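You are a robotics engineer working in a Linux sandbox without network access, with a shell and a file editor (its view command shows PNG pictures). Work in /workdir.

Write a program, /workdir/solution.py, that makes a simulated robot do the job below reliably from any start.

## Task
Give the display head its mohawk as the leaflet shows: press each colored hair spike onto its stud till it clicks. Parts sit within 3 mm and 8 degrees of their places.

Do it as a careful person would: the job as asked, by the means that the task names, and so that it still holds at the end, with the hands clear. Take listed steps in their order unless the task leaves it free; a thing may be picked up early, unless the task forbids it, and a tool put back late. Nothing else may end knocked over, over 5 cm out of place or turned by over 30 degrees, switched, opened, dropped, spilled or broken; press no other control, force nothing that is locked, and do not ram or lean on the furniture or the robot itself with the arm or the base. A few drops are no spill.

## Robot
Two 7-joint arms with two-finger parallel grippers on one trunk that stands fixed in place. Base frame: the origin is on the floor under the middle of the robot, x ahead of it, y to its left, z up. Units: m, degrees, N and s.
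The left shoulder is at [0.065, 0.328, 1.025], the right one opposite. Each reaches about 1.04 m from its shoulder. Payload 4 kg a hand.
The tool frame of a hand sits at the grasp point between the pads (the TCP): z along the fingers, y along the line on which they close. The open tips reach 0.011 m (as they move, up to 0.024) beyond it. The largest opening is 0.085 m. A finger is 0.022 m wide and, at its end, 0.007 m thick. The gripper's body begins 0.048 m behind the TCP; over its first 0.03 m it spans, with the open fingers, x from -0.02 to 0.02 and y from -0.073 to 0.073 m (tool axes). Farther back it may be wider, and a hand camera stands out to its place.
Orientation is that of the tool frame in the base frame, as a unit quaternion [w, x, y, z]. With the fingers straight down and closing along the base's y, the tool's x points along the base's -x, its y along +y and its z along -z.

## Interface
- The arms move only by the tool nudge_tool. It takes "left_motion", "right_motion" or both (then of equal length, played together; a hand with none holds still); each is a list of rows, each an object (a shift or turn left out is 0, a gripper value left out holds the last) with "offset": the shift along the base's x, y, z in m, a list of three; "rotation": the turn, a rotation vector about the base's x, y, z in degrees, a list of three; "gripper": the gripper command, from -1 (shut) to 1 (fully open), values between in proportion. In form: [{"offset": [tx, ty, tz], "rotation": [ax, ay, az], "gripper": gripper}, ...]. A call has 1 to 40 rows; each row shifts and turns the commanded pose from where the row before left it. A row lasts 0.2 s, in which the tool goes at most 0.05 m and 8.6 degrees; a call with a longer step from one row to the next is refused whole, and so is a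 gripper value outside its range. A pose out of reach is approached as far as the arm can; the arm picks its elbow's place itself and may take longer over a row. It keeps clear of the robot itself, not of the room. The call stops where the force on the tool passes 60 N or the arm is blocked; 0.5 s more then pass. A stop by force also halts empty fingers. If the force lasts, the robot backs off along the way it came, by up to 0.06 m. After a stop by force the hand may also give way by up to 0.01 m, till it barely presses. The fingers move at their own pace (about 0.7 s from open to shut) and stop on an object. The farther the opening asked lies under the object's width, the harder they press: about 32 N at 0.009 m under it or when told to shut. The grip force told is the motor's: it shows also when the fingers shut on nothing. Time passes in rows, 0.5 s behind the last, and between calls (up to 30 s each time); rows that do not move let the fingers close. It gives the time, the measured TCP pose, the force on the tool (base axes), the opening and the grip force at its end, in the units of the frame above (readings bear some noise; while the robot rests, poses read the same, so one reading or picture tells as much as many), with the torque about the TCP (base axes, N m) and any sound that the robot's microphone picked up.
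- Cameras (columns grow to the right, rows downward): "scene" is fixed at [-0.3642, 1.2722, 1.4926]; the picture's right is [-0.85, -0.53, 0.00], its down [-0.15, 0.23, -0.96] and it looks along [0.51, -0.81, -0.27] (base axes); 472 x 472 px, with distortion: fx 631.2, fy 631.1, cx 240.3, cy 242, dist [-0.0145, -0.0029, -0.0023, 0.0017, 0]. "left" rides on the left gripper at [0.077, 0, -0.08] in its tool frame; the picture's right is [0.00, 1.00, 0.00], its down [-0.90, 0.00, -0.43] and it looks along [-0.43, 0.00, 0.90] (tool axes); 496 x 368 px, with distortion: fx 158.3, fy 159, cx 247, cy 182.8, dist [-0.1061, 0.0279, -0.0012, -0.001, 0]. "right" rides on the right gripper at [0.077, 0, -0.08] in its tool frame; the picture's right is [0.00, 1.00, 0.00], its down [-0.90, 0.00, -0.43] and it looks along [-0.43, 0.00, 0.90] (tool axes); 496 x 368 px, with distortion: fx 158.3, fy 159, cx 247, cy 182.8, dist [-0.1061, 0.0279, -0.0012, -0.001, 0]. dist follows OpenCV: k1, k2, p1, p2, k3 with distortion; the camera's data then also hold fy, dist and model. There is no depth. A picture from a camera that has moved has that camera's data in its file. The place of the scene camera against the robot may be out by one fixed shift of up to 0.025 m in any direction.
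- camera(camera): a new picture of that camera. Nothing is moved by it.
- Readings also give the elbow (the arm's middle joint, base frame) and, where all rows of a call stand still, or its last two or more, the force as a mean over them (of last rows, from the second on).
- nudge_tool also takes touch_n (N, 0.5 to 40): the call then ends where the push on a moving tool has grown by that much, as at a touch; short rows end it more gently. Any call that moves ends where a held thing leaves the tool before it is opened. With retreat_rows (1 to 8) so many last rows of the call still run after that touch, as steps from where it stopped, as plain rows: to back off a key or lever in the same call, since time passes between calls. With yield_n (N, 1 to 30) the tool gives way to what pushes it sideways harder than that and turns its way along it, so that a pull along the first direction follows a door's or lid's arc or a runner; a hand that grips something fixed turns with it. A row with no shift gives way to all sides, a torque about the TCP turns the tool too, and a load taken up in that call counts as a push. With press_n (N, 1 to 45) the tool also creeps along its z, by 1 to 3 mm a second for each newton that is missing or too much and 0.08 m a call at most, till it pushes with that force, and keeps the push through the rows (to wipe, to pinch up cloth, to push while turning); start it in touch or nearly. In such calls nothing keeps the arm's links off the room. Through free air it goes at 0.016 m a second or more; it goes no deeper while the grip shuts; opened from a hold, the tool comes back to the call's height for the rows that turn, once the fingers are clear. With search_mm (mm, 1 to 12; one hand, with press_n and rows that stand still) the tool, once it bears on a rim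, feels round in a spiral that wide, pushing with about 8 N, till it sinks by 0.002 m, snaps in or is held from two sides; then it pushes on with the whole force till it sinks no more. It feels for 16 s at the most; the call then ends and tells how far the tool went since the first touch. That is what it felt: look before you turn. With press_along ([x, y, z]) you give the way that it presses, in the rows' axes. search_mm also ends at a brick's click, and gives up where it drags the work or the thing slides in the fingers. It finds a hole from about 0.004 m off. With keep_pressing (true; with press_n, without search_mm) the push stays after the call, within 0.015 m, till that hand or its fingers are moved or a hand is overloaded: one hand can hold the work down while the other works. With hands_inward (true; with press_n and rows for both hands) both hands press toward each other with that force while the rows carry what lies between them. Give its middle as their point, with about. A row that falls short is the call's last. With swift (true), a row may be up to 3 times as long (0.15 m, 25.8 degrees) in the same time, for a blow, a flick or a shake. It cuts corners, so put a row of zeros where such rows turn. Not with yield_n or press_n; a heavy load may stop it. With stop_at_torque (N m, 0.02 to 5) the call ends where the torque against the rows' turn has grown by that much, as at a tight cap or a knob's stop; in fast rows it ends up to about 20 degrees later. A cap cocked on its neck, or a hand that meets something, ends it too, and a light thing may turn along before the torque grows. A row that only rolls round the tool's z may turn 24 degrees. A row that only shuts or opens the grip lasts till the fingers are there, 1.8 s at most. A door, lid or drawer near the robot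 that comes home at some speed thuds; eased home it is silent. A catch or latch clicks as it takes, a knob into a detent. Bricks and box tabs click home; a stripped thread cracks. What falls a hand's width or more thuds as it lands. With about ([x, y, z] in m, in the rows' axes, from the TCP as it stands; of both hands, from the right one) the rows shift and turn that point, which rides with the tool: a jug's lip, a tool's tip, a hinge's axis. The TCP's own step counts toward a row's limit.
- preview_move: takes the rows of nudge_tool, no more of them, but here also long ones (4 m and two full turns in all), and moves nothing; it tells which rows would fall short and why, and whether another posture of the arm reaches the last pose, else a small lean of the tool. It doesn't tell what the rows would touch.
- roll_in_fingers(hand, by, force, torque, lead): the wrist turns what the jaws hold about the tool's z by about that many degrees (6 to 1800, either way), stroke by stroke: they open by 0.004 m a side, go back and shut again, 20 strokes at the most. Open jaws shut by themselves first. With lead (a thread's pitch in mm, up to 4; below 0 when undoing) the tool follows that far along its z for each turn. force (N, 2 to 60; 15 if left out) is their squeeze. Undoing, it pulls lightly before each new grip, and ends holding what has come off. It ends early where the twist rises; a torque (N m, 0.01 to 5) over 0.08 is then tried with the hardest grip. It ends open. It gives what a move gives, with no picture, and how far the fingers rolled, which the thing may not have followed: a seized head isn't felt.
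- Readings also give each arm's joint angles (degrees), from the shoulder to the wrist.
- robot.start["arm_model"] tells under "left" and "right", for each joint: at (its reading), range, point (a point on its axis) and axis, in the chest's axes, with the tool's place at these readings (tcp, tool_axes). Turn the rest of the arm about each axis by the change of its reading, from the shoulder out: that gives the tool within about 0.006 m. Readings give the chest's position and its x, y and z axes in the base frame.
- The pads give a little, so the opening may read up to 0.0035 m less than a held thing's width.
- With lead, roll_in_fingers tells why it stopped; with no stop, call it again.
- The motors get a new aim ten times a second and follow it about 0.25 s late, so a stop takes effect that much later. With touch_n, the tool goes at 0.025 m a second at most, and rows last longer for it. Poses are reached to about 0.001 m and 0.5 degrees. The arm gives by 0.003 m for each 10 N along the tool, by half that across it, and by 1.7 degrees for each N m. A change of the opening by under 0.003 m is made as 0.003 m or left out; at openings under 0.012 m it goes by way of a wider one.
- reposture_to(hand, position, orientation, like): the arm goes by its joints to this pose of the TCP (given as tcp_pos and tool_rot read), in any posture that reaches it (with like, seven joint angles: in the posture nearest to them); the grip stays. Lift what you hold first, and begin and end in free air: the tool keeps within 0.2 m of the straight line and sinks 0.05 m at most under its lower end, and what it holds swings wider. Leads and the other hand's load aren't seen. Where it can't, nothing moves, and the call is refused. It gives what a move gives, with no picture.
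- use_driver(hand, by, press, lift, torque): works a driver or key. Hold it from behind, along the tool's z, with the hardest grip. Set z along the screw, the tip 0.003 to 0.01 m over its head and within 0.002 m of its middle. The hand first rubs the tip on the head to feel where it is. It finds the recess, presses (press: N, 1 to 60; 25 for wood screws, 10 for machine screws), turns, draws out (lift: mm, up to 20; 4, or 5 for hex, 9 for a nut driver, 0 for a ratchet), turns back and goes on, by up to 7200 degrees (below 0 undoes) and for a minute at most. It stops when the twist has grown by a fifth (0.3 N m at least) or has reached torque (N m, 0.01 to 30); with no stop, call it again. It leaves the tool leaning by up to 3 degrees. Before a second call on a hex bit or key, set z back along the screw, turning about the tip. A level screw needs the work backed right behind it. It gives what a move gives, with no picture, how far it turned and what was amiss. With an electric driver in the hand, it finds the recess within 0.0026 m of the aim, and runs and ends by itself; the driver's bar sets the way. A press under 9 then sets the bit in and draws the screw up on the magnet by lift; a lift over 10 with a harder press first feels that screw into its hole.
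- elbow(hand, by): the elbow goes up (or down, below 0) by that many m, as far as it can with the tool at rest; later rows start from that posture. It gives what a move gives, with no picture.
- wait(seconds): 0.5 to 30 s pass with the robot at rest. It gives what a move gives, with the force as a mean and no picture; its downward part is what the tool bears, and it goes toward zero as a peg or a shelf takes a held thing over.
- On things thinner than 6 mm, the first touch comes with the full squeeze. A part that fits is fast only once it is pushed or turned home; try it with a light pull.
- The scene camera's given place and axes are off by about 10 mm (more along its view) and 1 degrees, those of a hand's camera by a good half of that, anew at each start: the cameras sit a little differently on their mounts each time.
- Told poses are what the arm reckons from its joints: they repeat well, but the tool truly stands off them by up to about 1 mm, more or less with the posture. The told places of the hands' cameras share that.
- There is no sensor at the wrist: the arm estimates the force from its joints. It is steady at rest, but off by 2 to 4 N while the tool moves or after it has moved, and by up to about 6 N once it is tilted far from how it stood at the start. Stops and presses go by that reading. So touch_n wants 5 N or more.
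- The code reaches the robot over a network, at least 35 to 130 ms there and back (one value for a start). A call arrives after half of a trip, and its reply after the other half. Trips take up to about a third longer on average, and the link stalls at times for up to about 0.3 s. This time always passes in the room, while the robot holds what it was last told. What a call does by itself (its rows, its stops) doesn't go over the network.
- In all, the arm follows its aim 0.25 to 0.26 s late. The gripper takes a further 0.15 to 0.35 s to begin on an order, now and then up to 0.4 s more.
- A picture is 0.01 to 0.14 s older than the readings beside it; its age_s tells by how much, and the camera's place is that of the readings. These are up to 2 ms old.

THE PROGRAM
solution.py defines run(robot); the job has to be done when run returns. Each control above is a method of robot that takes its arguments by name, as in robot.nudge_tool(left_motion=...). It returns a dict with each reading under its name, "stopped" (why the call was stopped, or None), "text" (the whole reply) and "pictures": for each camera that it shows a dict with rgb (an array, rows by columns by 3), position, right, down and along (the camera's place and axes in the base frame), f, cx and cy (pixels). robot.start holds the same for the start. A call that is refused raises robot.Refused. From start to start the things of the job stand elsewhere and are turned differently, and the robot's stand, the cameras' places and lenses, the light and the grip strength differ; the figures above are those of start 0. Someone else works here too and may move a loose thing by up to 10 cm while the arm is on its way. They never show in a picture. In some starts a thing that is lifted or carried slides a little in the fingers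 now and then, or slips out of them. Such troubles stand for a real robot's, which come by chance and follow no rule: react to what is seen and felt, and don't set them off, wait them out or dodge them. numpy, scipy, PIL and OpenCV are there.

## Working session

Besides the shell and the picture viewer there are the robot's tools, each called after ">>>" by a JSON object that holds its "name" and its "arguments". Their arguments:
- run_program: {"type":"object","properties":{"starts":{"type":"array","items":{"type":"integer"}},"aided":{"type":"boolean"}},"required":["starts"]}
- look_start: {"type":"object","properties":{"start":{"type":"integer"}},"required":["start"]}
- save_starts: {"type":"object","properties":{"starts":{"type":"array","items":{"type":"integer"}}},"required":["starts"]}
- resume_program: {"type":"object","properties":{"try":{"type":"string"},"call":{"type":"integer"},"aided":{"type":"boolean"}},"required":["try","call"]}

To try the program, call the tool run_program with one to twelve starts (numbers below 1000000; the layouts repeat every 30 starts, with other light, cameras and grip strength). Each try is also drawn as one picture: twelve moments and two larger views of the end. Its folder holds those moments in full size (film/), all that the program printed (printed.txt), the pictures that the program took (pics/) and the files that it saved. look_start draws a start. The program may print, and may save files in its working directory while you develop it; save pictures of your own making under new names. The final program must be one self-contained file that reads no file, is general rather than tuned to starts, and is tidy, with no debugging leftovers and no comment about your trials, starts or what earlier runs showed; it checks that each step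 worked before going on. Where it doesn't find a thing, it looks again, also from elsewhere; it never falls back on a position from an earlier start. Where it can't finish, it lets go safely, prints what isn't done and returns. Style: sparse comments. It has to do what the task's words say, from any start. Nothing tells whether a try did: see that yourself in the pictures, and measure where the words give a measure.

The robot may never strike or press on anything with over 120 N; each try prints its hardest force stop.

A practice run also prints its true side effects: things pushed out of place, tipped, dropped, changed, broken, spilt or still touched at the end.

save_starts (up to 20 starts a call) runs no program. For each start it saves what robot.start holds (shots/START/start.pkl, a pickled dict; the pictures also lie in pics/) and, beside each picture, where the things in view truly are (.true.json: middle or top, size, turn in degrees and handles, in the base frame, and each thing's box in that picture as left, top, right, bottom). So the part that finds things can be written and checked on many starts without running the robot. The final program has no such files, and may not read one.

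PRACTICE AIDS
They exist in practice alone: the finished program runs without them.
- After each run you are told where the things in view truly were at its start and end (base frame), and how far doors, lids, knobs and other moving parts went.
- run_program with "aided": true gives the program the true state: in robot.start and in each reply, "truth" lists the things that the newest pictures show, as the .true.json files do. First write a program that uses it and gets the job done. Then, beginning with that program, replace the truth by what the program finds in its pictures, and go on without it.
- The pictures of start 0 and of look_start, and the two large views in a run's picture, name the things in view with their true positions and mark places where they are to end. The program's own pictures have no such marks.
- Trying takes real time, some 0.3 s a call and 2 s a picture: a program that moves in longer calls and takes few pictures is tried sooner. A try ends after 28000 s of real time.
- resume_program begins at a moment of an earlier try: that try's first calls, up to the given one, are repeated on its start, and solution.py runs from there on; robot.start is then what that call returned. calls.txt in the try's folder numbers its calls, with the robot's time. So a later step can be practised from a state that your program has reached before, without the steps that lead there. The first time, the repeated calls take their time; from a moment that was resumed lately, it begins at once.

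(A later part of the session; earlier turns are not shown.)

```bash
cd /workdir && cat parts/5_eye* parts/6_find*
```

```text
class Shot:
    """A hand camera's picture. Its told place is corrected by the mount, which all shots of a hand share."""

    def __init__(self, picture, hand, mount, blinds):
        self.hand, self.mount, self.blinds = hand, mount, blinds
        self.rgb = np.ascontiguousarray(picture["rgb"])
        self.told_eye = np.array(picture["position"], float)
        self.told_rot = Rot.from_matrix(np.array([picture[k] for k in ("right", "down", "along")]).T).as_matrix()
        self.lens = np.array([[picture["f"], 0, picture["cx"]], [0, picture["fy"], picture["cy"]], [0, 0, 1]])
        self.dist = np.array(picture["dist"], float)

    @property
    def eye(self):
        return self.told_eye + self.told_rot @ self.mount[:3]

    @property
    def rot(self):
        return self.told_rot @ cv2.Rodrigues(self.mount[3:])[0]

    def project(self, X):
        X = (X - self.eye) @ self.rot
        x, y = np.moveaxis(np.clip(X[..., :2] / np.maximum(X[..., 2:], 1e-3), -3, 3), -1, 0)
        k1, k2, p1, p2, k3 = self.dist
        r = x * x + y * y
        gain = 1 + r * (k1 + r * (k2 + r * k3))
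        bent = [x * gain + 2 * p1 * x * y + p2 * (r + 2 * x * x), y * gain + p1 * (r + 2 * y * y) + 2 * p2 * x * y]
        return np.stack(bent, -1) * np.diag(self.lens)[:2] + self.lens[:2, 2]

    def bearings(self, pixels):
        flat = cv2.undistortPointsIter(np.reshape(pixels, (-1, 1, 2)).astype(float), self.lens, self.dist,
                                       None, None, (3, 40, 1e-9))
        return unit(np.c_[flat[:, 0], np.ones(len(flat))])

    def pixel_size(self, X):
        return norm(X - self.eye) / self.lens[0, 0]

    def sees(self, X, balls=NOTHING):
        """Which points lie in the picture, behind neither the fingers nor these balls."""
        pixels = self.project(X)
        seen = ((pixels > 3) & (pixels < np.array(self.rgb.shape[1::-1]) - 4)).all(-1)
        balls = np.r_[self.blinds, balls]
        sight, centres = X[seen] - self.eye, balls[:, :3] - self.eye
        along = unit(sight) @ centres.T
        covered = (along > np.sqrt(np.maximum(norm(centres) ** 2 - balls[:, 3] ** 2, 0))) & (along < norm(sight)[:, None])
        seen[seen] = ~covered.any(1)
        return seen

    def paints(self):
        return likeness(self.rgb)

    def features(self):
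        sift = cv2.SIFT_create(nfeatures=900, contrastThreshold=0.02, enable_precise_upscale=True)
        points, looks = sift.detectAndCompute(cv2.cvtColor(self.rgb, cv2.COLOR_RGB2GRAY), None)
        if len(points) < 2:
            return np.zeros((0, 3)), np.zeros((0, 128))
        bearings = self.bearings([point.pt for point in points])
        keep = self.sees(self.eye + bearings @ self.rot.T) & [point.size < 12 for point in points]
        return bearings[keep], np.sqrt(looks / looks.sum(1, keepdims=True))[keep]


def sample(image, pixels):
    flat = np.reshape(pixels, (-1, 2)).T[::-1]
    layers = [ndimage.map_coordinates(layer, flat, float, 1, "nearest") for layer in np.atleast_3d(image).transpose(2, 0, 1)]
    return np.stack(layers, -1).reshape(pixels.shape[:-1] + image.shape[2:])


def likeness(rgb):
    """For each spike's colour, how like it the pixels are, from 0 to 1."""
    hue, saturation, value = np.moveaxis(cv2.cvtColor(np.float32(rgb) / 255, cv2.COLOR_RGB2HSV), -1, 0)
    lit = np.clip(value / 0.06 - 1, 0, 1)
    return {colour: lit * np.clip(4 * saturation / SATURATION[colour] - 1.8, 0, 1)
            * np.clip(2.4 - np.abs((hue - HUE[colour] + 180) % 360 - 180) / 7, 0, 1) for colour in COLOURS}


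def common_features(a, b):
    (bearings_a, looks_a), (bearings_b, looks_b) = a.features, b.features
    if min(len(looks_a), len(looks_b)) < 2 or norm(a.told_eye - b.told_eye) < 0.02:
        return np.zeros((0, 6))
    unlike = np.maximum(1 - looks_a @ looks_b.T, 0)
    best, (first, second) = unlike.argmin(1), np.partition(unlike, 1, 1)[:, :2].T
    good = (first < 0.6 * second) & (unlike.argmin(0)[best] == np.arange(len(best)))
    return np.c_[bearings_a[good], bearings_b[best[good]]]


class Ties:
    """Features that one hand's pictures have in common."""

    def __init__(self, shots):
        self.shots = shots
        ties = np.concatenate([np.c_[found, np.tile(pair, (len(found), 1))]
                               for pair in itertools.combinations(range(len(shots)), 2)
                               for found in [common_features(*(shots[i] for i in pair))]])
        self.bearings, self.pairs = ties[:, :6].reshape(-1, 2, 3), ties[:, 6:].astype(int)

    def rays(self):
        eyes, rots = np.array([s.eye for s in self.shots]), np.array([s.rot for s in self.shots])
        rays = (rots[self.pairs] @ self.bearings[..., None])[..., 0]
        return eyes[self.pairs[:, 0]], eyes[self.pairs[:, 1]] - eyes[self.pairs[:, 0]], rays[:, 0], rays[:, 1]

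    def misses(self):
        """By how many pixels the two rays of each tie miss each other."""
        _, base, a, b = self.rays()
        across_a, across_b = np.cross(base, a), np.cross(base, b)
        return self.shots[0].lens[0, 0] * (across_a * b).sum(1) / np.hypot(norm(across_a), norm(across_b))

    def points(self):
        eye, base, a, b = self.rays()
        cos = (a * b).sum(1)
        depth = (base * (a - cos[:, None] * b)).sum(1) / np.maximum(1 - cos * cos, 1e-9)
        return (eye + depth[:, None] * a)[(np.abs(self.misses()) < 0.6) & (cos < 0.985) & (depth > 0.1)]

    def calibrate(self):
        """Set the mount so that the rays meet; tells for how many they do."""
        mount = self.shots[0].mount
        _, pair, counts = np.unique(self.pairs, axis=0, return_inverse=True, return_counts=True)
        weights = 1 / np.sqrt(1 + counts[pair.ravel()] / 5)

        def errors(guess, scale):
            mount[:] = guess
            misses = self.misses() / scale
            return np.r_[weights * np.sign(misses) * np.sqrt(np.log1p(misses ** 2)), guess / 0.012]

        for scale in (1.5, 0.3):
            mount[:] = optimize.least_squares(errors, mount.copy(), x_scale=0.005, args=[scale]).x
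        return (np.abs(self.misses()) < 0.5).sum()


KEY_MIDDLES = np.array([(KEY_BASE + (KEY_TIP - KEY_BASE) / 3, KEY_PITCH * (3 - i), PLINTH[2]) for i in range(7)])


def table_grid(cell):
    x, y = np.meshgrid(np.arange(0.35, 1.05, cell), np.arange(-0.65, 0.65, cell), indexing="ij")
    return np.stack([x, y, np.full(x.shape, TABLE)], -1)


def key_marks(x, y):
    """The key's seven triangles and its two words."""
    half = 0.45 * KEY_PITCH * (KEY_TIP - x) / (KEY_TIP - KEY_BASE)
    triangles = [(x > KEY_BASE) & (np.abs(y - middle) < half) for middle in KEY_MIDDLES[:, 1]]
    return np.array(triangles + [(np.abs(x + 0.061) < 0.004) & (np.abs(y - at) < 0.016) for at in (0.078, -0.078)], float)


def guess_head(shot):
    """Where the key's colours follow each other best, at the height of the plinth."""
    cell = 0.0025
    grid = table_grid(cell)
    X = grid + PLINTH[2] * UP
    pixels = shot.project(X).astype(np.float32)
    maps = [cv2.blur(cv2.remap(shot.paints[colour], pixels, None, cv2.INTER_LINEAR), (3, 3)) for colour in COLOURS]
    guesses = []
    for yaw in np.radians(np.arange(-90, 91, 3)):
        steps = np.round(KEY_MIDDLES @ turn(UP, yaw).T / cell).astype(int)
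        score = sum(np.roll(layer, -step[:2], (0, 1)) for layer, step in zip(maps, steps))
        guesses.append((score.max(), *grid.reshape(-1, 3)[score.argmax()], yaw))
    return Head(max(guesses)[1:])


def fit_key(shot, head, balls=NOTHING):
    """The head as this picture shows its key, starting from a guess, or None."""
    x, y = np.meshgrid(np.arange(-0.0744, -0.044, 0.00025), np.arange(-0.09475, 0.095, 0.00025), indexing="ij")
    marks = key_marks(x, y)
    local = np.stack([x, y, np.full(x.shape, PLINTH[2])], -1)[2::5, 2::5]
    pivot, grain = KEY_MIDDLES[3], shot.pixel_size(head.place(KEY_MIDDLES[3]))
    for blur in (max(0.002, grain), 0.7 * grain):
        seen = shot.sees(head.place(local), np.r_[balls, head.balls()])
        layers = ndimage.gaussian_filter(marks, (0, blur / 0.00025, blur / 0.00025), mode="constant")[:, 2::5, 2::5]
        shown = layers[:, seen].sum(1) > 0.6 * layers.sum((1, 2))
        if shown[:7].sum() < 5:
            return None
        basis = np.c_[layers[:, seen].T, np.ones(seen.sum()), local[seen, 1]]
        solver = np.linalg.pinv(basis, 1e-4)

        def moved(step):
            yaw = head.pose[3] + step[2] / 0.05
            return Head([*head.place(pivot) + [*step[:2], 0] - turn(UP, yaw) @ pivot, yaw])

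        def errors(step):
            rgb = sample(shot.rgb, shot.project(moved(step).place(local[seen])))
            return (rgb - basis @ (solver @ rgb)).ravel() / rgb.std(0).mean()

        fit = optimize.least_squares(errors, np.zeros(3), x_scale=0.001, max_nfev=12, xtol=1e-3)
        head = moved(fit.x)
    paints = likeness(sample(shot.rgb, shot.project(head.place(KEY_MIDDLES)))[None])
    right = sum(shown[i] and paints[colour][0, i] > 0.05 for i, colour in enumerate(COLOURS))
    head.info = right, shown[:7].sum(), np.mean(fit.fun ** 2)  # DEV
    return head if right >= 4 and np.mean(fit.fun ** 2) < 0.25 else None


def spike_surface(colour, foot, axis):
    heights = np.linspace(COLLAR, LENGTH[colour], 12)[:, None]
    ring = turn(axis, np.radians(np.arange(0, 360, 15))) @ unit(np.cross(axis, np.eye(3)[np.abs(axis).argmin()]))
    return (foot + (heights * axis)[:, None] + spike_radius(colour, heights)[:, None] * ring).reshape(-1, 3)


def outline(shot, surface, balls):
    """The visible points on a convex body's outline, and their outward directions in the picture."""
    corners = surface[cv2.convexHull(shot.project(surface).astype(np.float32), returnPoints=False).ravel()]
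    corners = np.r_[corners, corners[:1]]
    way = np.r_[0, np.cumsum(norm(np.diff(shot.project(corners), axis=0)))]
    stops = np.linspace(0, way[-1], int(np.clip(way[-1] / 1.5, 12, 240)), endpoint=False)
    X = np.stack([np.interp(stops, way, values) for values in corners.T], 1)
    pixels = shot.project(X)
    normals = unit(np.roll(pixels, -1, 0) - np.roll(pixels, 1, 0))[:, ::-1] * [1, -1]
    seen = shot.sees(X, balls)
    return X[seen], normals[seen]


def edges(shot, X, normals, reach, steepness):
    """Where along each normal the picture changes most steeply, in pixels, and whether that is a clear edge."""
    steps = np.arange(-reach - 2, reach + 2.1, 0.5)
    slopes = steepness(shot, shot.project(X)[:, None] + steps[:, None] * normals[:, None])
    best = 4 + slopes[:, 4:-4].argmax(1)
    before, peak, after = (slopes[np.arange(len(X)), best + i] for i in (-1, 0, 1))
    clear = (peak > 1) & (peak >= np.maximum(before, after))
    return steps[best] + 0.25 * (after - before) / np.maximum(2 * peak - before - after, 1e-6), clear


def fit_outline(shots, surface, pivot, slack, steepness, balls, reaches, usable=None):
    """The shift and turn, within about slack, that lay a body's outline on edges; and the share of it that fits."""
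    motion, share, count = np.zeros(7), 0, 0

    def move(X, motion):
        return pivot + motion[:3] + (X - pivot) @ cv2.Rodrigues(motion[3:6])[0].T

    for reach in reaches:
        found, count = [], 0
        for shot in shots:
            X, normals = outline(shot, move(surface, motion), balls)
            if usable:
                X, normals = X[usable(X)], normals[usable(X)]
            offsets, clear = edges(shot, X, normals, reach, steepness)
            aims = (shot.project(X) * normals).sum(1) + offsets
            X = pivot + (X - pivot - motion[:3]) @ cv2.Rodrigues(motion[3:6])[0]
            found.append((shot, X[clear], normals[clear], aims[clear]))
            count += len(X)

        def errors(guess):
            misses = [(shot.project(move(X, guess)) * normals).sum(1) + guess[6] - aims for shot, X, normals, aims in found]
            return np.concatenate(misses + [guess / scale])

        scale = np.r_[slack, 0.3]
        fit = optimize.least_squares(errors, motion, loss="soft_l1", f_scale=0.4, x_scale=scale, max_nfev=15)
        motion, share = fit.x, (np.abs(fit.fun[:-7]) < 1).sum() / max(count, 1)
    return motion[:3], cv2.Rodrigues(motion[3:6])[0], share, count


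def fit_spike(shots, colour, foot, axis, slack, balls, reaches=(5, 3, 2)):
    paint = cv2.cvtColor(np.float32([[[HUE[colour], 1, 1]]]), cv2.COLOR_HSV2RGB)[0, 0]

    def steepness(shot, pixels):
        chroma = sample(shot.rgb, pixels) @ unit(paint - paint.mean())
        inside = np.roll(sample(shot.paints[colour], pixels), 3, 1)
        return -ndimage.gaussian_filter1d(chroma, 1, order=1, mode="nearest") / 1.5 * (inside > 0.2)

    middle = foot + 0.035 * axis
    shift, rot, share, count = fit_outline(shots, spike_surface(colour, foot, axis), middle, slack, steepness, balls, reaches)
    return middle + shift - 0.035 * rot @ axis, rot @ axis, share, count


def fit_cap(shot, head, balls):
    """The head, shifted so that its dark cap fits the picture, and how many points of its outline agree."""
    def steepness(shot, pixels):
        grey = sample(shot.rgb, pixels).mean(-1)
        return ndimage.gaussian_filter1d(grey, 1, order=1, mode="nearest") / 2.5

    angles = np.radians(np.arange(0, 360, 3))
    around, up = np.meshgrid(angles, np.radians(np.arange(-87, 88, 3)))
    surface = SKULL * np.stack([np.cos(up) * np.cos(around), np.cos(up) * np.sin(around), np.sin(up)], -1).reshape(-1, 3)

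    strip = np.array([[*(foot - 0.004 * axis), 0.019] for foot, axis in map(head.seat, COLOURS)])

    def on_cap(X):
        """Outline points of the cap itself, with neither the studs' strip, a spike nor the plinth behind them."""
        _, y, z = (head.local(X) - SKULL_Z * UP).T
        behind = shot.eye + (X - shot.eye) * (shot.eye[2] - TABLE) / np.maximum(shot.eye[2] - X[:, 2:], 0.01)
        on_plinth = (np.abs(head.local(behind)[:, :2]) < PLINTH[:2] + 0.015).all(1)
        return (z > 0.3 * y - 0.008) & ~on_plinth & shot.sees(behind, np.r_[balls + [0, 0, 0, 0.003], strip])

    slack = [0.003, 0.003, 0.0003, 1e-4, 1e-4, 1e-4]
    shift, _, share, count = fit_outline([shot], head.place(surface + SKULL_Z * UP), head.place(SKULL_Z * UP),
                                         slack, steepness, balls, (3, 2), on_cap)
    return Head(head.pose + [*shift, 0]), share, count


def agreement(shot, colour, feet, axes, balls):
    """How well a picture shows the spike in each of these poses, up to 1, and what share of it is in view."""
    heights = COLLAR + (LENGTH[colour] - COLLAR) * np.array([0.1, 0.3, 0.5, 0.7])
    X = feet[:, None] + heights[:, None] * axes[:, None]
    side = unit(np.cross(axes[:, None], X - shot.eye))
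    radius = spike_radius(colour, heights)
    inner, outer = (sum(sample(shot.paints[colour], shot.project(X + sign * way[..., None] * side)) for sign in (1, -1)) / 2
                    for way in (0.45 * radius, radius + 0.003 + 1.5 * shot.pixel_size(X)))
    seen = shot.sees(X, balls)
    return ((inner - outer) * seen).sum(1) / np.maximum(seen.sum(1), 1), seen.mean(1)


def resting_poses(shot, colour, head):
    """Upright and lying poses that would explain the patches of this colour."""
    _, _, stats, middles = cv2.connectedComponentsWithStats(np.uint8(shot.paints[colour] > 0.5))
    rays = shot.bearings(middles) @ shot.rot.T
    headings = np.radians(np.arange(0, 360, 15))
    lying = unit(np.c_[np.cos(headings), np.sin(headings), np.full(len(headings), -0.07)])
    middle = COLLAR + 0.36 * (LENGTH[colour] - COLLAR)
    poses = [np.zeros((0, 2, 3))]
    for ray, area in zip(rays[1:], stats[1:, cv2.CC_STAT_AREA]):
        for axes, height, floor in ((UP[None], middle, 0), (lying, 0.0104, 0), (lying, 0.0104, PLINTH[2])):
            X = shot.eye + ray * (shot.eye[2] - TABLE - floor - height) / max(-ray[2], 1e-3)
            on_plinth = (np.abs(head.local(X)[:2]) < PLINTH[:2]).all()
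            if 2e-4 < area * shot.pixel_size(X) ** 2 < 1e-2 and norm(X - head.origin) < 0.6 and on_plinth == (floor > 0):
                poses.append(np.stack([X - middle * axes, axes], 1))
    return np.concatenate(poses)


def resting_slack(axis):
    return [0.005, 0.005, 1e-4, 1e-4, 1e-4, 1e-4] if upright(axis) else [0.005, 0.005, 0.0007, 0.03, 0.03, 0.15]


def beliefs(shots, colour, poses, balls):
    """For each pose, how far the pictures bear it out, the later ones counting more; and what each one says."""
    belief, evidence = np.zeros(len(poses)), []
    for shot in shots:
        score, seen = agreement(shot, colour, poses[:, 0], poses[:, 1], balls)
        belief += 0.4 * seen * (score - belief)
        evidence.append(score * seen)
    return belief, np.transpose(evidence)


def find_spike(shots, colour, head, balls):
    """Foot and axis of a loose spike as several pictures agree on it; None also while it might stand or lie."""
    poses = np.concatenate([resting_poses(shot, colour, head) for shot in shots])
    belief, evidence = beliefs(shots, colour, poses, balls)
    best = {True: (0, None), False: (0, None)}
    for standing in best:
        for i in [i for i in belief.argsort()[::-1] if upright(poses[i, 1]) == standing and belief[i] > 0.3][:4]:
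            showing = [shot for shot, score in zip(shots, evidence[i]) if score > 0.25][-5:]
            *pose, share, _ = fit_spike(showing, colour, *poses[i], resting_slack(poses[i, 1]), balls)
            support = beliefs(shots, colour, np.array([pose]), balls)[0][0]
            if min(share, support) > 0.5 and share + support > best[standing][0]:
                best[standing] = share + support, tuple(pose)
    global INFO; INFO = np.round([best[True][0], best[False][0]], 2)  # DEV
    lead = best[True][0] - best[False][0]
    return best[lead > 0][1] if abs(lead) > 0.12 else None
```

```bash
cd /workdir && cat parts/7_eyes* parts/8_job*; cat dev/9_log.py; cat build.sh
```

```text
class Eyes:
    """Keeps the world up to date from the hand cameras."""

    def __init__(self, bot, world):
        self.bot, self.world = bot, world
        self.mounts = {hand: np.zeros(6) for hand in SIDE}
        self.shots, self.sure_of_head = [], False
        for hand in SIDE:
            self.keep(hand, bot.state)

    def around(self, hand, balls):
        p, R = self.bot.pose(hand)
        return np.c_[p + balls[:, :3] @ R.T, balls[:, 3]]

    def keep(self, hand, reply):
        fingers = hand_balls(self.bot.width(hand)) + [0, 0, 0, 0.0015]
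        shot = Shot(reply["pictures"][hand], hand, self.mounts[hand], self.around(hand, fingers[fingers[:, 2] > -0.09]))
        self.shots = self.shots[-23:] + [shot]
        return shot

    def snap(self, hand):
        self.bot.wait(hand, 0.5)
        return self.keep(hand, self.bot.robot.camera(camera=hand))

    def cover(self, hand, without=None):
        return np.r_[self.world.balls(without), self.around(hand, self.bot.load_balls(hand))]

    def find_head(self, shot):
        known, cover = self.world.head, self.cover(shot.hand)
        return known and fit_key(shot, known, cover) or fit_key(shot, guess_head(shot), cover)

    def set_head(self, head):
        self.world.head = head
        self.world.fence()

    def calibrate(self, hand):
        """Find how the camera sits on this hand; gives the points in space that its pictures agree on."""
        ties = Ties([shot for shot in self.shots if shot.hand == hand])
        count = ties.calibrate()
        print('   calibrated', hand, count, self.mounts[hand] * 1000)  # DEV
        if count < 40:
            raise Setback(f"the {hand} camera's pictures do not agree")
        return ties.points()

    def map_room(self, points):
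        world = self.world
        points = np.unique(points[(points[:, 2] > TABLE + 0.012) & (points[:, 2] < TABLE + 0.35)], axis=0)
        points = points[(distance.cdist(points, points) < 0.015).sum(1) > 3]
        for head in [world.head, *filter(None, map(self.find_head, self.shots))]:
            points = points[head.distance(points) > 0.025]
        for colour, pose in world.spikes().items():
            points = points[spike_distance(points, colour, *pose) > 0.02]
        world.sights = points
        world.fence()

    def find_spikes(self):
        world = self.world
        for colour in sorted(world.lost):
            pose = find_spike(self.shots, colour, world.head, np.r_[world.head.balls(), world.balls()])
            if pose:
                world.lost.remove(colour)
                world.loose[colour] = pose
                if upright(pose[1]):
                    world.workspace = np.r_[world.workspace, [pose[0]]]
        world.fence()

    def score(self, shot, colour):
        """How well the picture shows a spike where it is thought to be; nan if that is hidden."""
        foot, axis = self.world.spikes()[colour]
        cover = np.r_[self.world.head.balls(), self.cover(shot.hand, colour)]
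        score, seen = agreement(shot, colour, foot[None], axis[None], cover)
        return score[0] if seen[0] >= 0.75 else np.nan

    def miss(self, colours):
        for colour in colours:
            self.world.lose(colour)
            self.shots = self.shots[-1:]
        if colours:
            raise Setback("not where expected: " + ", ".join(colours))

    def check(self, shot, frontal=False):
        """Compare a picture with what is known; tells whether it shows the key. Only frontal ones fix the head."""
        world = self.world
        head = self.find_head(shot)
        moved = head and head.apart(world.head) > 0.012
        if head and (moved or frontal):
            self.set_head(head)
            self.sure_of_head = frontal
        if moved:
            raise Setback("the head has moved")
        due = world.spikes() if head and frontal else world.loose
        self.miss([colour for colour in due if self.score(shot, colour) < 0.2])
        return bool(head)

    def look(self, hand):
        shot = self.snap(hand)
        self.check(shot)
        return shot

    def refine(self, shots, colour, planned):
        """The pose of the spike that the hand is coming down to."""
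        world = self.world
        cover = np.r_[world.head.balls(), world.balls(colour)]
        foot, axis = world.loose[colour]
        foot, axis, share, count = fit_spike(shots, colour, foot, axis, resting_slack(axis), cover)
        print('   refine', (foot - planned[0]) * 1000, round(share, 2), count, round(self.score(shots[-1], colour), 2))  # DEV
        if share > 0.4 and count > 20:
            world.loose[colour] = foot, axis
        elif self.score(shots[-1], colour) < 0.5:
            self.miss([colour])
        foot, axis = world.loose[colour]
        if norm(foot + 0.035 * axis - planned[0] - 0.035 * planned[1]) > 0.006:
            raise Setback(f"the {colour} spike has moved")
        return foot, axis

    def follow_load(self, shot):
        """Where the spike sits in the fingers. Seen end on, a slide along its axis does not show."""
        load = self.bot.load
        p, R = self.bot.pose(load.hand)
        foot, axis = held_pose(load.grasp)
        slack = [0.003, 0.003, 0.003, 0.02, 0.02, 0.02]
        seen_foot, seen_axis, share, _ = fit_spike([shot], load.colour, p + R @ foot, R @ axis, slack, NOTHING)
        slide = (seen_foot - p) @ R - foot
        print('   in hand', slide * 1000, np.degrees(np.cross(axis, seen_axis @ R)), round(share, 2), self.bot.width(load.hand))  # DEV
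        if share > 0.3:
            self.bot.load = load._replace(foot=foot + slide - axis * (slide @ axis), axis=seen_axis @ R)

    def seat(self, shot, colour):
        """The seat as the cap's outline in this picture puts it."""
        known = self.world.head
        head, share, count = fit_cap(shot, known, self.cover(shot.hand))
        print('   cap', (head.origin - known.origin) @ known.rot * 1000, round(share, 2), count)  # DEV
        if share > 0.45 and count > 30 and head.apart(known) < 0.005:
            return head.seat(colour)
        return None


# A view: azimuth to the hand's side, elevation, distance and roll.
FAR_VIEWS = ((15, 55, 0.52, 0), (-10, 60, 0.55, -50), (35, 50, 0.52, 20), (0, 42, 0.48, 0), (-25, 50, 0.5, 0))
NEAR_VIEWS = ((0, 50, 0.33, 0), (50, 45, 0.32, 0), (25, 65, 0.36, 90), (10, 42, 0.30, 180),
              (-35, 50, 0.33, -60), (70, 60, 0.34, -70))
FRONT_VIEWS = ((0, 45, 0.32, 0), (20, 40, 0.30, 0), (-15, 40, 0.30, 0), (5, 50, 0.42, 0))
SEARCH_VIEWS = (((-0.03, 0.0, 0.05), (10, 50, 0.36, 0)), ((0.0, 0.10, 0.02), (45, 55, 0.36, 0)),
                ((0.10, 0.05, 0.02), (80, 45, 0.34, 0)), ((0.11, 0.03, 0.02), (95, 55, 0.38, -30)),
                ((0.0, 0.15, 0.0), (20, 70, 0.45, 0)), ((0.10, 0.10, 0.0), (55, 70, 0.45, -40)))
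PRESS_LIMIT = 48


class Job:
    def __init__(self, robot):
        self.world = World()
        self.planner = Planner(robot.start, self.world)
        self.bot = Bot(robot, self.planner)
        self.eyes = Eyes(self.bot, self.world)
        self.hand, self.surveyed, self.misses = "right", False, 0

    def view(self, hand, target, view):
        """A picture from about this view, or None if the hand cannot get there."""
        bot = self.bot
        bot.park(OTHER[hand])
        q = self.planner.viewpoint(hand, target, view, bot.balls(hand), bot.q(hand))
        if q is None:
            print('   no view', hand, view)  # DEV
            return None
        self.hand = hand
        bot.travel(hand, q)
        return self.eyes.snap(hand)

    def spot_head(self, hand, target, view):
        shot = self.view(hand, target, view)
        head = shot and self.eyes.find_head(shot)
        if head:
            self.eyes.set_head(head)
        return bool(head)

    def survey(self):
        """Find the head, each camera's seat on its hand, the spikes and whatever else stands near."""
        world, eyes, points = self.world, self.eyes, []
        world.sights = np.zeros((0, 3))
        for hand, side in SIDE.items():
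            found = False
            for i, view in enumerate(FAR_VIEWS):
                if i < 2 or not found:
                    found |= self.spot_head(hand, np.array([0.66, 0.05 * side, 0.78]), view)
            if not world.head:
                continue
            for view in NEAR_VIEWS:
                self.spot_head(hand, world.head.place([-0.03, 0, 0.06]), view)
            points.append(eyes.calibrate(hand))
        if len(points) < 2:
            raise Setback("the head is not in sight")
        eyes.set_head(next(filter(None, map(eyes.find_head, eyes.shots[::-1])), world.head))
        eyes.find_spikes()
        eyes.map_room(np.concatenate(points))
        self.surveyed = True

    def inspect(self, hand):
        for view in FRONT_VIEWS:
            shot = self.view(hand, self.world.head.place([-0.03, 0, 0.09]), view)
            if shot and self.eyes.check(shot, frontal=True):
                return shot
        self.surveyed = False
        raise Setback("the head's colour key is not in sight")

    def search(self):
        world, eyes = self.world, self.eyes
        self.bot.wait(self.hand, 2)
        eyes.shots.clear()
        for hand in [self.hand] if self.bot.load else [self.hand, OTHER[self.hand]]:
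            for target, view in SEARCH_VIEWS:
                if self.spot_head(hand, world.head.place(np.multiply(target, [1, SIDE[hand], 1])), view):
                    eyes.sure_of_head = False
                eyes.find_spikes()
                if not world.lost:
                    return
        raise Setback("not in sight: " + ", ".join(sorted(world.lost)))

    def enter(self, way):
        self.bot.travel(way.hand, way.q)
        self.bot.way_out = [(way.hand, *self.bot.pose(way.hand))]

    def fetch(self, colour, way):
        bot, eyes, hand = self.bot, self.eyes, way.hand
        bot.grip(hand, way.opening)
        self.enter(way)
        shots = []
        for part in (0.45, 0, 0):
            shots.append(eyes.look(hand))
            p, R = grip_pose(way.grasp, *eyes.refine(shots, colour, way.place), way.back)
            bot.approach(hand, p + part * way.lift, R, 0.002 if part else 0.0008)
        bot.grip(hand, 0)
        if not bot.holding(hand):
            bot.grip(hand, way.opening)
            eyes.miss([colour])
        del self.world.loose[colour]
        bot.load, self.misses = Load(hand, colour, way.grasp, *held_pose(way.grasp)), 0
        bot.back_out()
        eyes.follow_load(eyes.snap(hand))

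    def press(self, hand, p, axis):
        """From a gap over the seat, push the spike home; tells whether it sits fast."""
        bot = self.bot
        idle, bot.snapped = bot.force(hand), False
        B = np.array([self.world.head.rot[:, 0], np.cross(axis, self.world.head.rot[:, 0]), axis])  # DEV
        def say(tag): print('     ', tag, 'pos', B @ (bot.pose(hand)[0] - p) * 1000, 'F', B @ (bot.force(hand) - idle), round(bot.width(hand) * 1000, 1))  # DEV

        def height():
            return (bot.pose(hand)[0] - p) @ axis

        bot.shift(hand, -(GAP + 0.004) * axis, 0.003, rest=2)
        say('down')  # DEV
        if not bot.snapped and (height() > 0.0045 or self.misses):
            bot.rows(hand, [{}] * 3, None, press_n=12, press_along=(-axis).tolist(), search_mm=6)
            say('search')  # DEV
        for _ in range(14):
            force = bot.force(hand) - idle
            if bot.snapped or force @ axis > PRESS_LIMIT or height() < -0.006:
                break
            aside = 0.0004 * (force - axis * (force @ axis))
            bot.shift(hand, unit(aside) * min(norm(aside), 0.0025) - 0.004 * axis, 0.005, rest=2)
            say('press')  # DEV
        bot.relax(hand)
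        say('relaxed')  # DEV
        return bot.snapped or bool(bot.shift(hand, GAP * axis, 0.001, touch_n=8))

    def mount(self, colour, way):
        bot, eyes, world, hand = self.bot, self.eyes, self.world, way.hand
        self.enter(way)
        shot = eyes.look(hand)
        eyes.follow_load(shot)
        seat = eyes.seat(shot, colour)
        if not seat and not self.planner.failures[colour]:
            eyes.sure_of_head = False
            raise Setback("the head is not quite where expected")
        foot, axis = seat or world.head.seat(colour)
        p, R = bot.placing(foot, axis, way.back)
        bot.approach(hand, p + GAP * axis, R, 0.0006)
        shot = eyes.snap(hand); load = bot.load; eyes.follow_load(shot); eyes.seat(shot, colour); bot.load = load  # DEV
        bot.way_out.append((hand, p + GAP * axis, R))
        if not self.press(hand, p, axis):
            self.misses += 1
            eyes.sure_of_head = False
            raise Setback(f"the {colour} spike did not click")
        bot.release(hand, way.opening)
        world.placed.add(colour)
        bot.way_out = [(hand, bot.pose(hand)[0] - RETREAT * R[:, 2], R)]
        bot.back_out()

    def set_down(self, colour, way):
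        bot, hand = self.bot, way.hand
        self.enter(way)
        self.eyes.follow_load(self.eyes.look(hand))
        p, R = bot.placing(*way.place, way.back)
        bot.approach(hand, p + 0.01 * UP, R)
        bot.shift(hand, p - 0.004 * UP - bot.pose(hand)[0], 0.002, rest=2)
        bot.release(hand, way.opening)
        self.world.loose[colour] = way.place
        bot.back_out()

    def attempt(self, action, colour, way):
        print(self.bot.state['time'], action.__name__, colour, way.hand, way.grasp * [1, 1000, 1000], way.back @ self.world.head.rot, way.opening, np.degrees(way.q).round())  # DEV
        try:
            action(colour, way)
        except Setback:
            self.planner.failures[colour].append(way)
            raise

    def deliver(self):
        """Mount the held spike or, if it cannot be mounted as it is held, stand it on the table."""
        bot, planner = self.bot, self.planner
        hand, colour, grasp = bot.load[:3]
        if not self.eyes.sure_of_head:
            self.inspect(hand)
        way = self.misses < 2 and planner.seat_way(hand, colour, grasp, bot.q(hand))
        if way:
            return self.attempt(self.mount, colour, way)
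        if self.world.lost:
            self.search()
        way = planner.rest_way(hand, colour, grasp, bot.q(hand))
        if not way:
            raise Setback(f"no place for the {colour} spike")
        return self.attempt(self.set_down, colour, way)

    def take_next(self, todo):
        colour, way = self.planner.next_pick(todo, {hand: self.bot.q(hand) for hand in SIDE})
        if not way:
            self.surveyed = False
            raise Setback("no way to take " + ", ".join(todo))
        self.inspect(way.hand)
        self.attempt(self.fetch, colour, way)

    def advance(self):
        """Do the next thing that is due; tells whether the mohawk is seen to be complete."""
        world = self.world
        self.bot.back_out()
        todo = next(filter(None, ([colour for colour in step if colour not in world.placed] for step in STEPS)), None)
        if self.bot.load:
            self.deliver()
        elif not self.surveyed:
            self.survey()
        elif world.lost:
            self.search()
        elif todo:
            self.take_next(todo)
        else:
            self.inspect(self.hand)
            return True
        return False

    def work(self):
        setbacks = 0
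        for _ in range(80):
            try:
                if self.advance():
                    return True
            except Setback as setback:
                print("Setback:", setback)
                setbacks += 1
                if setbacks > 14:
                    break
        return False

    def finish(self):
        self.bot.back_out()
        for hand in SIDE:
            self.bot.park(hand)


def run(robot):
    job = Job(robot)
    done = job.work()
    job.finish()
    print("Done." if done else "Not done: " + ", ".join(c for c in COLOURS if c not in job.world.placed))


import pickle, time, builtins, sys, traceback
np.set_printoptions(precision=1, suppress=True, linewidth=220)
DEBUG = []
def print(*a):
    if not DEBUG: DEBUG.append(open('debug.txt', 'w'))
    builtins.print(*a, file=DEBUG[0], flush=True)
    if str(a[0]).startswith(('Done', 'Not done', 'Setback', 'CRASH')): builtins.print(*a)
def who():
    f, names = sys._getframe(), []
    while f:
        if isinstance(f.f_locals.get('self'), Job) and f.f_code.co_name not in ('work', 'advance', 'attempt', 'view', 'spot_head', 'deliver', 'take_next'):
            names.append((f.f_code.co_name, f.f_locals.get('colour', '')))
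        f = f.f_back
    return ' '.join(names[0]).strip() if names else ''
class Logged:
    def __init__(self, robot):
        self.r, self.start, self.Refused = robot, robot.start, robot.Refused
        self.log, self.state, self.truth, self.job = [], robot.start, {}, None
        for c in ('left', 'right', 'scene'):
            if c in robot.start.get('pictures', {}): self.keep(c, robot.start, 'start')
    def keep(self, c, r, tag):
        job = self.job; w = job and job.world
        self.log.append(dict(tag=tag, hand=c, picture=r['pictures'][c], truth=r.get('truth'),
                             state={k: v for k, v in self.state.items() if k not in ('pictures', 'truth')},
                             belief=job and dict(head=w.head and w.head.pose, loose=dict(w.loose), placed=set(w.placed), lost=set(w.lost), sights=w.sights, workspace=w.workspace,
                                                 load=job.bot.load and tuple(job.bot.load), mounts={h: m.copy() for h, m in job.eyes.mounts.items()})))
        for t in r.get('truth') or []:
            old = self.truth.get(t['name']); self.truth[t['name']] = t
            held = job and job.bot.load and t['name'].startswith(job.bot.load.colour)
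            if held:
                p, R = job.bot.pose(job.bot.load.hand); foot, axis = held_pose(job.bot.load.grasp)
                print('   T in hand', ((t['centre'] - p) @ R - foot - axis * LENGTH[job.bot.load.colour] / 2) * 1000, 'tilt', t['tilt'], np.degrees(np.arccos((R @ axis)[2].clip(-1, 1))).round(1))
            elif old and norm(np.subtract(t['centre'], old['centre'])) > 0.003 and not (job and t['name'].split()[0] in w.placed):
                print('   T MOVED', t['name'], np.subtract(t['centre'], old['centre']) * 1000, t['tilt'], self.state['time'], tag)
    def __getattr__(self, name):
        def call(**kw):
            r = getattr(self.r, name)(**kw)
            if name == 'camera': self.keep(kw['camera'], r, who())
            else:
                self.state = r
                odd = [l for l in r['text'].split('\n') if l.startswith(('heard', 'stopped', 'the '))]
                if odd: print('      ', r['time'], name, odd)
            return r
        return call
real_run, real_init = run, Job.__init__
def logged_init(self, robot):
    real_init(self, robot); robot.job = self
Job.__init__ = logged_init
def run(robot):
    robot = Logged(robot)
    try: real_run(robot)
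    except Exception: print('CRASH', traceback.format_exc())
    finally: print('time', robot.state['time']); pickle.dump(robot.log, open('log.pkl', 'wb'))
#!/bin/sh
cd /workdir
if [ "$1" = final ]; then cat parts/[0-8]_*.py | grep -v '# DEV$' > solution.py; else cat parts/[0-8]_*.py dev/9_log.py > solution.py; fi
python -m py_compile solution.py && wc -l solution.py
```

```bash
cd /workdir && ls runs | tail -20; cat summ.py; sed -n 1,120p runs/016_start2/debug.txt | cut -c1-200
```

```text
008_start12
009_start12
010_start12
011_start12
012_start26
013_start0
013_start12
014_start19
014_start2
014_start26
014_start28
014_start5
014_start9
015_start9
016_start19
016_start2
016_start26
016_start28
016_start7
016_start9
import sys,glob,re,numpy as np
for f in sorted(glob.glob(f'runs/{sys.argv[1]}*/debug.txt')):
    txt=open(f).read();print('==',f.split('/')[1],re.findall(r'calibrated \w+ (\d+)',txt)[:2],txt.strip().split('\n')[-2:])
    for b in re.split(r'\n(?=[\d.]+ (?:mount|fetch|set_down|drag|nudge))',txt):
        h=b.split('\n')[0]
        odd=[l.strip()[:150] for l in b.split('\n') if re.search('Setback|MOVED|REFUSED|stopped(?! in row 3 \(\w+ hand\): (it sank|it clicked))|CRASH|no view',l)]
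        if ' mount ' in h and len(sys.argv)>2:
            g=lambda p:[' '.join(x.split()) for x in re.findall(p,b)]
            print('  ',' '.join(h.split()[2:6]),'| cap',g(r'cap (.*)'),'| down',g(r'down pos (\[.*?\])'),'S'*('search pos' in b),'| end',g(r'relaxed pos (\[.*?\])'),g(r'press pos .* F \[.* (\S+)\s*\]')[-1:])
        if odd: print('     ',h[:40],odd[:6])
   calibrated left 1656 [  3.7   5.3 -13.   11.1  15.9  -2.9]
   calibrated right 1448 [ 0.3 -1.6 15.1 11.6 -9.3 10.7]
   order ('red', 'purple', 'green') [1.34, 4.01, 2.09]
215.5 fetch red right [45. 30. 12.] [-0.6 -0.8 -0. ] 0.04 [  2.  49.  -0.  80. -61.  45. 104.]
   refine [-0.3 -0.3 -0. ] 1.0 37 1.0
   refine [-0.4 -0.5 -0. ] 1.0 88 1.0
   refine [-0.  -0.4 -0. ] 0.99 167 1.0
   T in hand [ 0.1 -0.1 -0.2] tilt 0 0.5
   in hand [-0.7  0.9  2.7] [-0.2  0.4 -0.2] 1.0 0.0224
250.4 mount red right [45. 30. 12.] [-0.6 -0.7  0.2] 0.028 [40. 34. -0. 71. -6. 42. 31.]
   T in hand [-0.6  0.3  0.9] tilt 17 17.0
   in hand [-1.1  0.9  3.1] [-0.2  0.1 -0.2] 1.0 0.0221
   cap [-0.4  0.1  0. ] 0.59 86
   T in hand [-0.3  0.2  0.9] tilt 17 16.7
   in hand [-1.   1.   2.2] [-0.4 -0.  -0.4] 1.0 0.0221
   cap [ 0.1 -0.  -0. ] 0.87 105
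      down pos [ 1.1 -0.4  1.5] F [1.3 0.  5.5] 22.1
      press pos [ 1.  -0.3  1.4] F [-0.6 -1.   8.9] 22.1
      press pos [ 1.  -0.2  1.3] F [-0.4 -0.4 11.7] 22.1
      press pos [ 1.  -0.2  1.2] F [-1.4 -0.9 15.2] 22.1
      press pos [ 0.6 -0.3  1. ] F [-0.  -0.3 18.6] 22.1
       270.2 nudge_tool ['heard: snap']
      press pos [ 1.  -0.3 -0.2] F [-0.2  0.  20.8] 22.1
      relaxed pos [1.5 0.  0. ] F [0.8 1.2 1.3] 22.1
   order ('purple', 'green') [4.01, 2.09]
300.3 fetch purple left [35. 46. 12.] [-0.9 -0.3 -0. ] 0.04 [ 41.  64.   0.  34.  35.  74. -83.]
   refine [-0.3 -0.7 -0. ] 1.0 29 1.0
   refine [-0.3 -0.5 -0. ] 1.0 67 1.0
   refine [-0.3 -0.6 -0. ] 0.98 118 1.0
   T in hand [-0.2  0.3 -0.4] tilt 0 0.2
   in hand [-1.3  1.   0.7] [ 0. -0.  0.] 0.86 0.0207
322.5 mount purple left [35. 46. 12.] [-0.3 -0.6  0.7] 0.028 [  1.  19.   0.  97. -18.  49. -80.]
   T in hand [-1.6  0.6  5.8] tilt 55 50.9
   in hand [0.8 2.8 2.7] [-0.  0. -0.] 0.93 0.0187
   cap [-0.4 -0.3 -0. ] 0.62 47
   T in hand [-1.9  0.9  6.3] tilt 54 50.7
   in hand [1.1 1.9 1.8] [0. 0. 0.] 0.96 0.0184
   cap [-0.3 -3.1 -0. ] 0.66 38
      down pos [0.8 0.1 5.6] F [-4.1 -0.7 13.9] 18.4
       355.3 nudge_tool ['the left tool went since the first touch: [0.0026, 0.0015, 0.0039]']
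      search pos [ 4.  -2.6  8.6] F [-0.8 -1.8  7.1] 17.7
      press pos [ 3.9 -2.9  8.5] F [-6.9  4.3 11.9] 17.7
      press pos [ 4.  -3.1  8.3] F [-5.6  2.8 16.7] 17.7
       358.8 nudge_tool ['heard: snap']
      press pos [ 3.8 -2.3  7.5] F [-3.7  2.4 20. ] 17.7
      relaxed pos [ 5.  -2.2  7.7] F [-5.1  4.8  7.1] 17.7
   order ('green',) [2.11]
374.9 fetch green left [25. 46. 12.] [-1.  -0.2 -0. ] 0.04 [-10.  33. -48. 109.  63.  51. -98.]
   refine [-0.5 -0.4 -0. ] 1.0 31 0.99
   refine [-0.3 -0.5 -0. ] 1.0 72 1.0
   refine [ 0.3 -0.5 -0. ] 0.98 131 0.99
   T in hand [-0.2  0.5 -0.1] tilt 0 0.1
   in hand [-0.5  0.9  2.5] [0.1 0.2 0. ] 0.97 0.0211
397.6 mount green left [25. 46. 12.] [-0.  -0.8  0.6] 0.028 [   8.   29.    0.   72.   -9.   76. -110.]
   T in hand [ 0.5  0.8 -0.4] tilt 34 34.1
   in hand [-0.3  1.   1.8] [0.2 0.1 0.1] 0.97 0.0211
   cap [-1.  -0.3 -0. ] 0.47 49
   T in hand [-0.2  0.8 -0. ] tilt 34 34.4
   in hand [-0.6  0.8  1.6] [ 0.3 -0.1  0.1] 0.97 0.0211
   cap [-0.3 -0.7 -0. ] 0.95 58
      down pos [0.8 0.2 0.4] F [ 1.  -1.1  7. ] 21.1
      press pos [ 1.2 -0.   0.3] F [-1.2 -0.8 12.6] 21.1
       416.4 nudge_tool ['heard: snap']
      press pos [ 1.5  0.  -1. ] F [-1.4 -0.7 16.5] 21.1
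      relaxed pos [ 1.6  0.1 -1. ] F [ 0.1 -1.9  2.5] 21.1
   order ('orange', 'pink', 'blue', 'yellow') [1.89, 1.54, 1.23, 3.1]
438.6 fetch orange left [45. 30. 12.] [-0.5  0.9 -0. ] 0.04 [-24.  38.   0. 105. -70.  45. 127.]
   refine [-0.5 -3.  -0. ] 1.0 32 0.91
   refine [-0.7 -2.7 -0. ] 1.0 75 1.0
   refine [-0.7 -2.8 -0. ] 1.0 136 1.0
   T in hand [-1.5 -0.4 -1. ] tilt 0 0.5
   in hand [-1.3  0.3  1.5] [-0.1  0.4 -0.1] 0.95 0.0224
479.9 mount orange left [45. 30. 12.] [-0.8  0.4  0.5] 0.028 [ 48.  50.   0.  53.  38.  78. -14.]
   T in hand [-0.6 -0.7 -0.7] tilt 51 51.1
   in hand [-0.3  0.6 -0.5] [0.  0.5 0. ] 0.98 0.0224
   cap [-2.6 -3.6 -0.1] 0.63 82
   T in hand [-0.6 -0.6 -1.6] tilt 51 51.1
   in hand [-0.5  0.5 -0.2] [0.  0.5 0. ] 1.0 0.0224
   cap [-2.8 -4.2 -0. ] 0.8 61
      down pos [ 0.3  0.2 -1.1] F [ 3.1 -0.7  4.1] 22.4
      press pos [ 0.2  0.3 -1.1] F [ 1.7 -0.3  7.4] 22.4
      press pos [ 0.   0.5 -1.3] F [ 1.7 -0.5 12.1] 22.4
      press pos [-0.1  0.6 -1.5] F [ 2.   0.3 16.4] 22.4
      press pos [ 0.1  1.  -1.6] F [ 0.6  0.4 19.2] 22.4
       505.6 nudge_tool ['heard: snap']
      press pos [ 0.4  0.7 -2.5] F [ 2.7 -1.6 23. ] 22.4
      relaxed pos [ 0.7  0.1 -2.4] F [ 3.3 -2.4  1.2] 22.4
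   order ('pink', 'blue', 'yellow') [1.54, 1.23, 3.11]
528.0 fetch pink left [45. 30. 12.] [-1. -0. -0.] 0.04 [  49.   49.    0.   79.   60.   46. -104.]
   refine [ 0.3 -0.4 -0. ] 1.0 33 1.0
   refine [ 0.6 -0.4 -0. ] 1.0 78 1.0
   refine [ 0.6 -0.3 -0. ] 1.0 144 1.0
   T in hand [ 0.2  0.7 -0.9] tilt 0 0.0
   in hand [0.4 0.9 0.3] [0.1 0.7 0.1] 0.88 0.0228
548.7 mount pink left [45. 30. 12.] [-0.3  0.8  0.5] 0.028 [30. 35.  0. 65.  3. 63. 30.]
   T in hand [-0.2 -0.2 -0.2] tilt 34 34.0
   in hand [ 0.4  1.  -0. ] [0.2 0.3 0.2] 0.92 0.0228
   cap [-2.8 -2.9 -0. ] 0.55 104
   T in hand [-0.2 -0.7 -1.2] tilt 34 34.2
   in hand [ 0.   0.9 -0.1] [0.2 0.2 0.2] 0.92 0.0228
   cap [-1.8 -2.4 -0. ] 0.59 90
      down pos [ 0.8  0.4 -0.6] F [ 2.2 -2.   4.9] 22.8
      press pos [ 0.9  0.2 -0.7] F [0.4 0.2 8.5] 22.8
      press pos [ 0.8  0.4 -0.8] F [ 0.7 -0.3 12.1] 22.8
      press pos [ 0.7  0.4 -1. ] F [ 0.3  0.3 16.5] 22.8
      press pos [ 0.7  0.5 -1.1] F [-0.4  1.3 19.7] 22.8
       573.0 nudge_tool ['heard: snap']
      press pos [ 0.9  0.7 -2.1] F [ 1.3 -0.2 22.8] 22.8
      relaxed pos [ 1.3  0.2 -1.9] F [ 1.9 -2.6  2.9] 22.8
   order ('blue', 'yellow') [1.23, 3.1]
597.1 fetch blue left [35. 30. 12.] [ 0.  1. -0.] 0.04 [-18.  36.   0.  99. -43.  57. 123.]
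   refine [-0.9 -2.3 -0. ] 1.0 32 1.0
   refine [-1.1 -2.1 -0. ] 1.0 75 1.0
   refine [-1.  -2.3 -0. ] 0.99 136 1.0
   T in hand [-1.8 -0.1 -0.4] tilt 1 0.5
   in hand [-4.2  1.   4.7] [-0.8 -0.5 -0.6] 1.0 0.0221
632.8 mount blue left [35. 30. 12.] [-0.3  0.9  0.3] 0.028 [22. 29.  0. 73. -8. 59. 39.]
   T in hand [-1.   0.  -0.5] tilt 17 16.8
   in hand [-1.8  0.8  1.5] [-0.3 -0.2 -0.2] 1.0 0.0221
   cap [-2.4 -1.8 -0. ] 0.66 101
```

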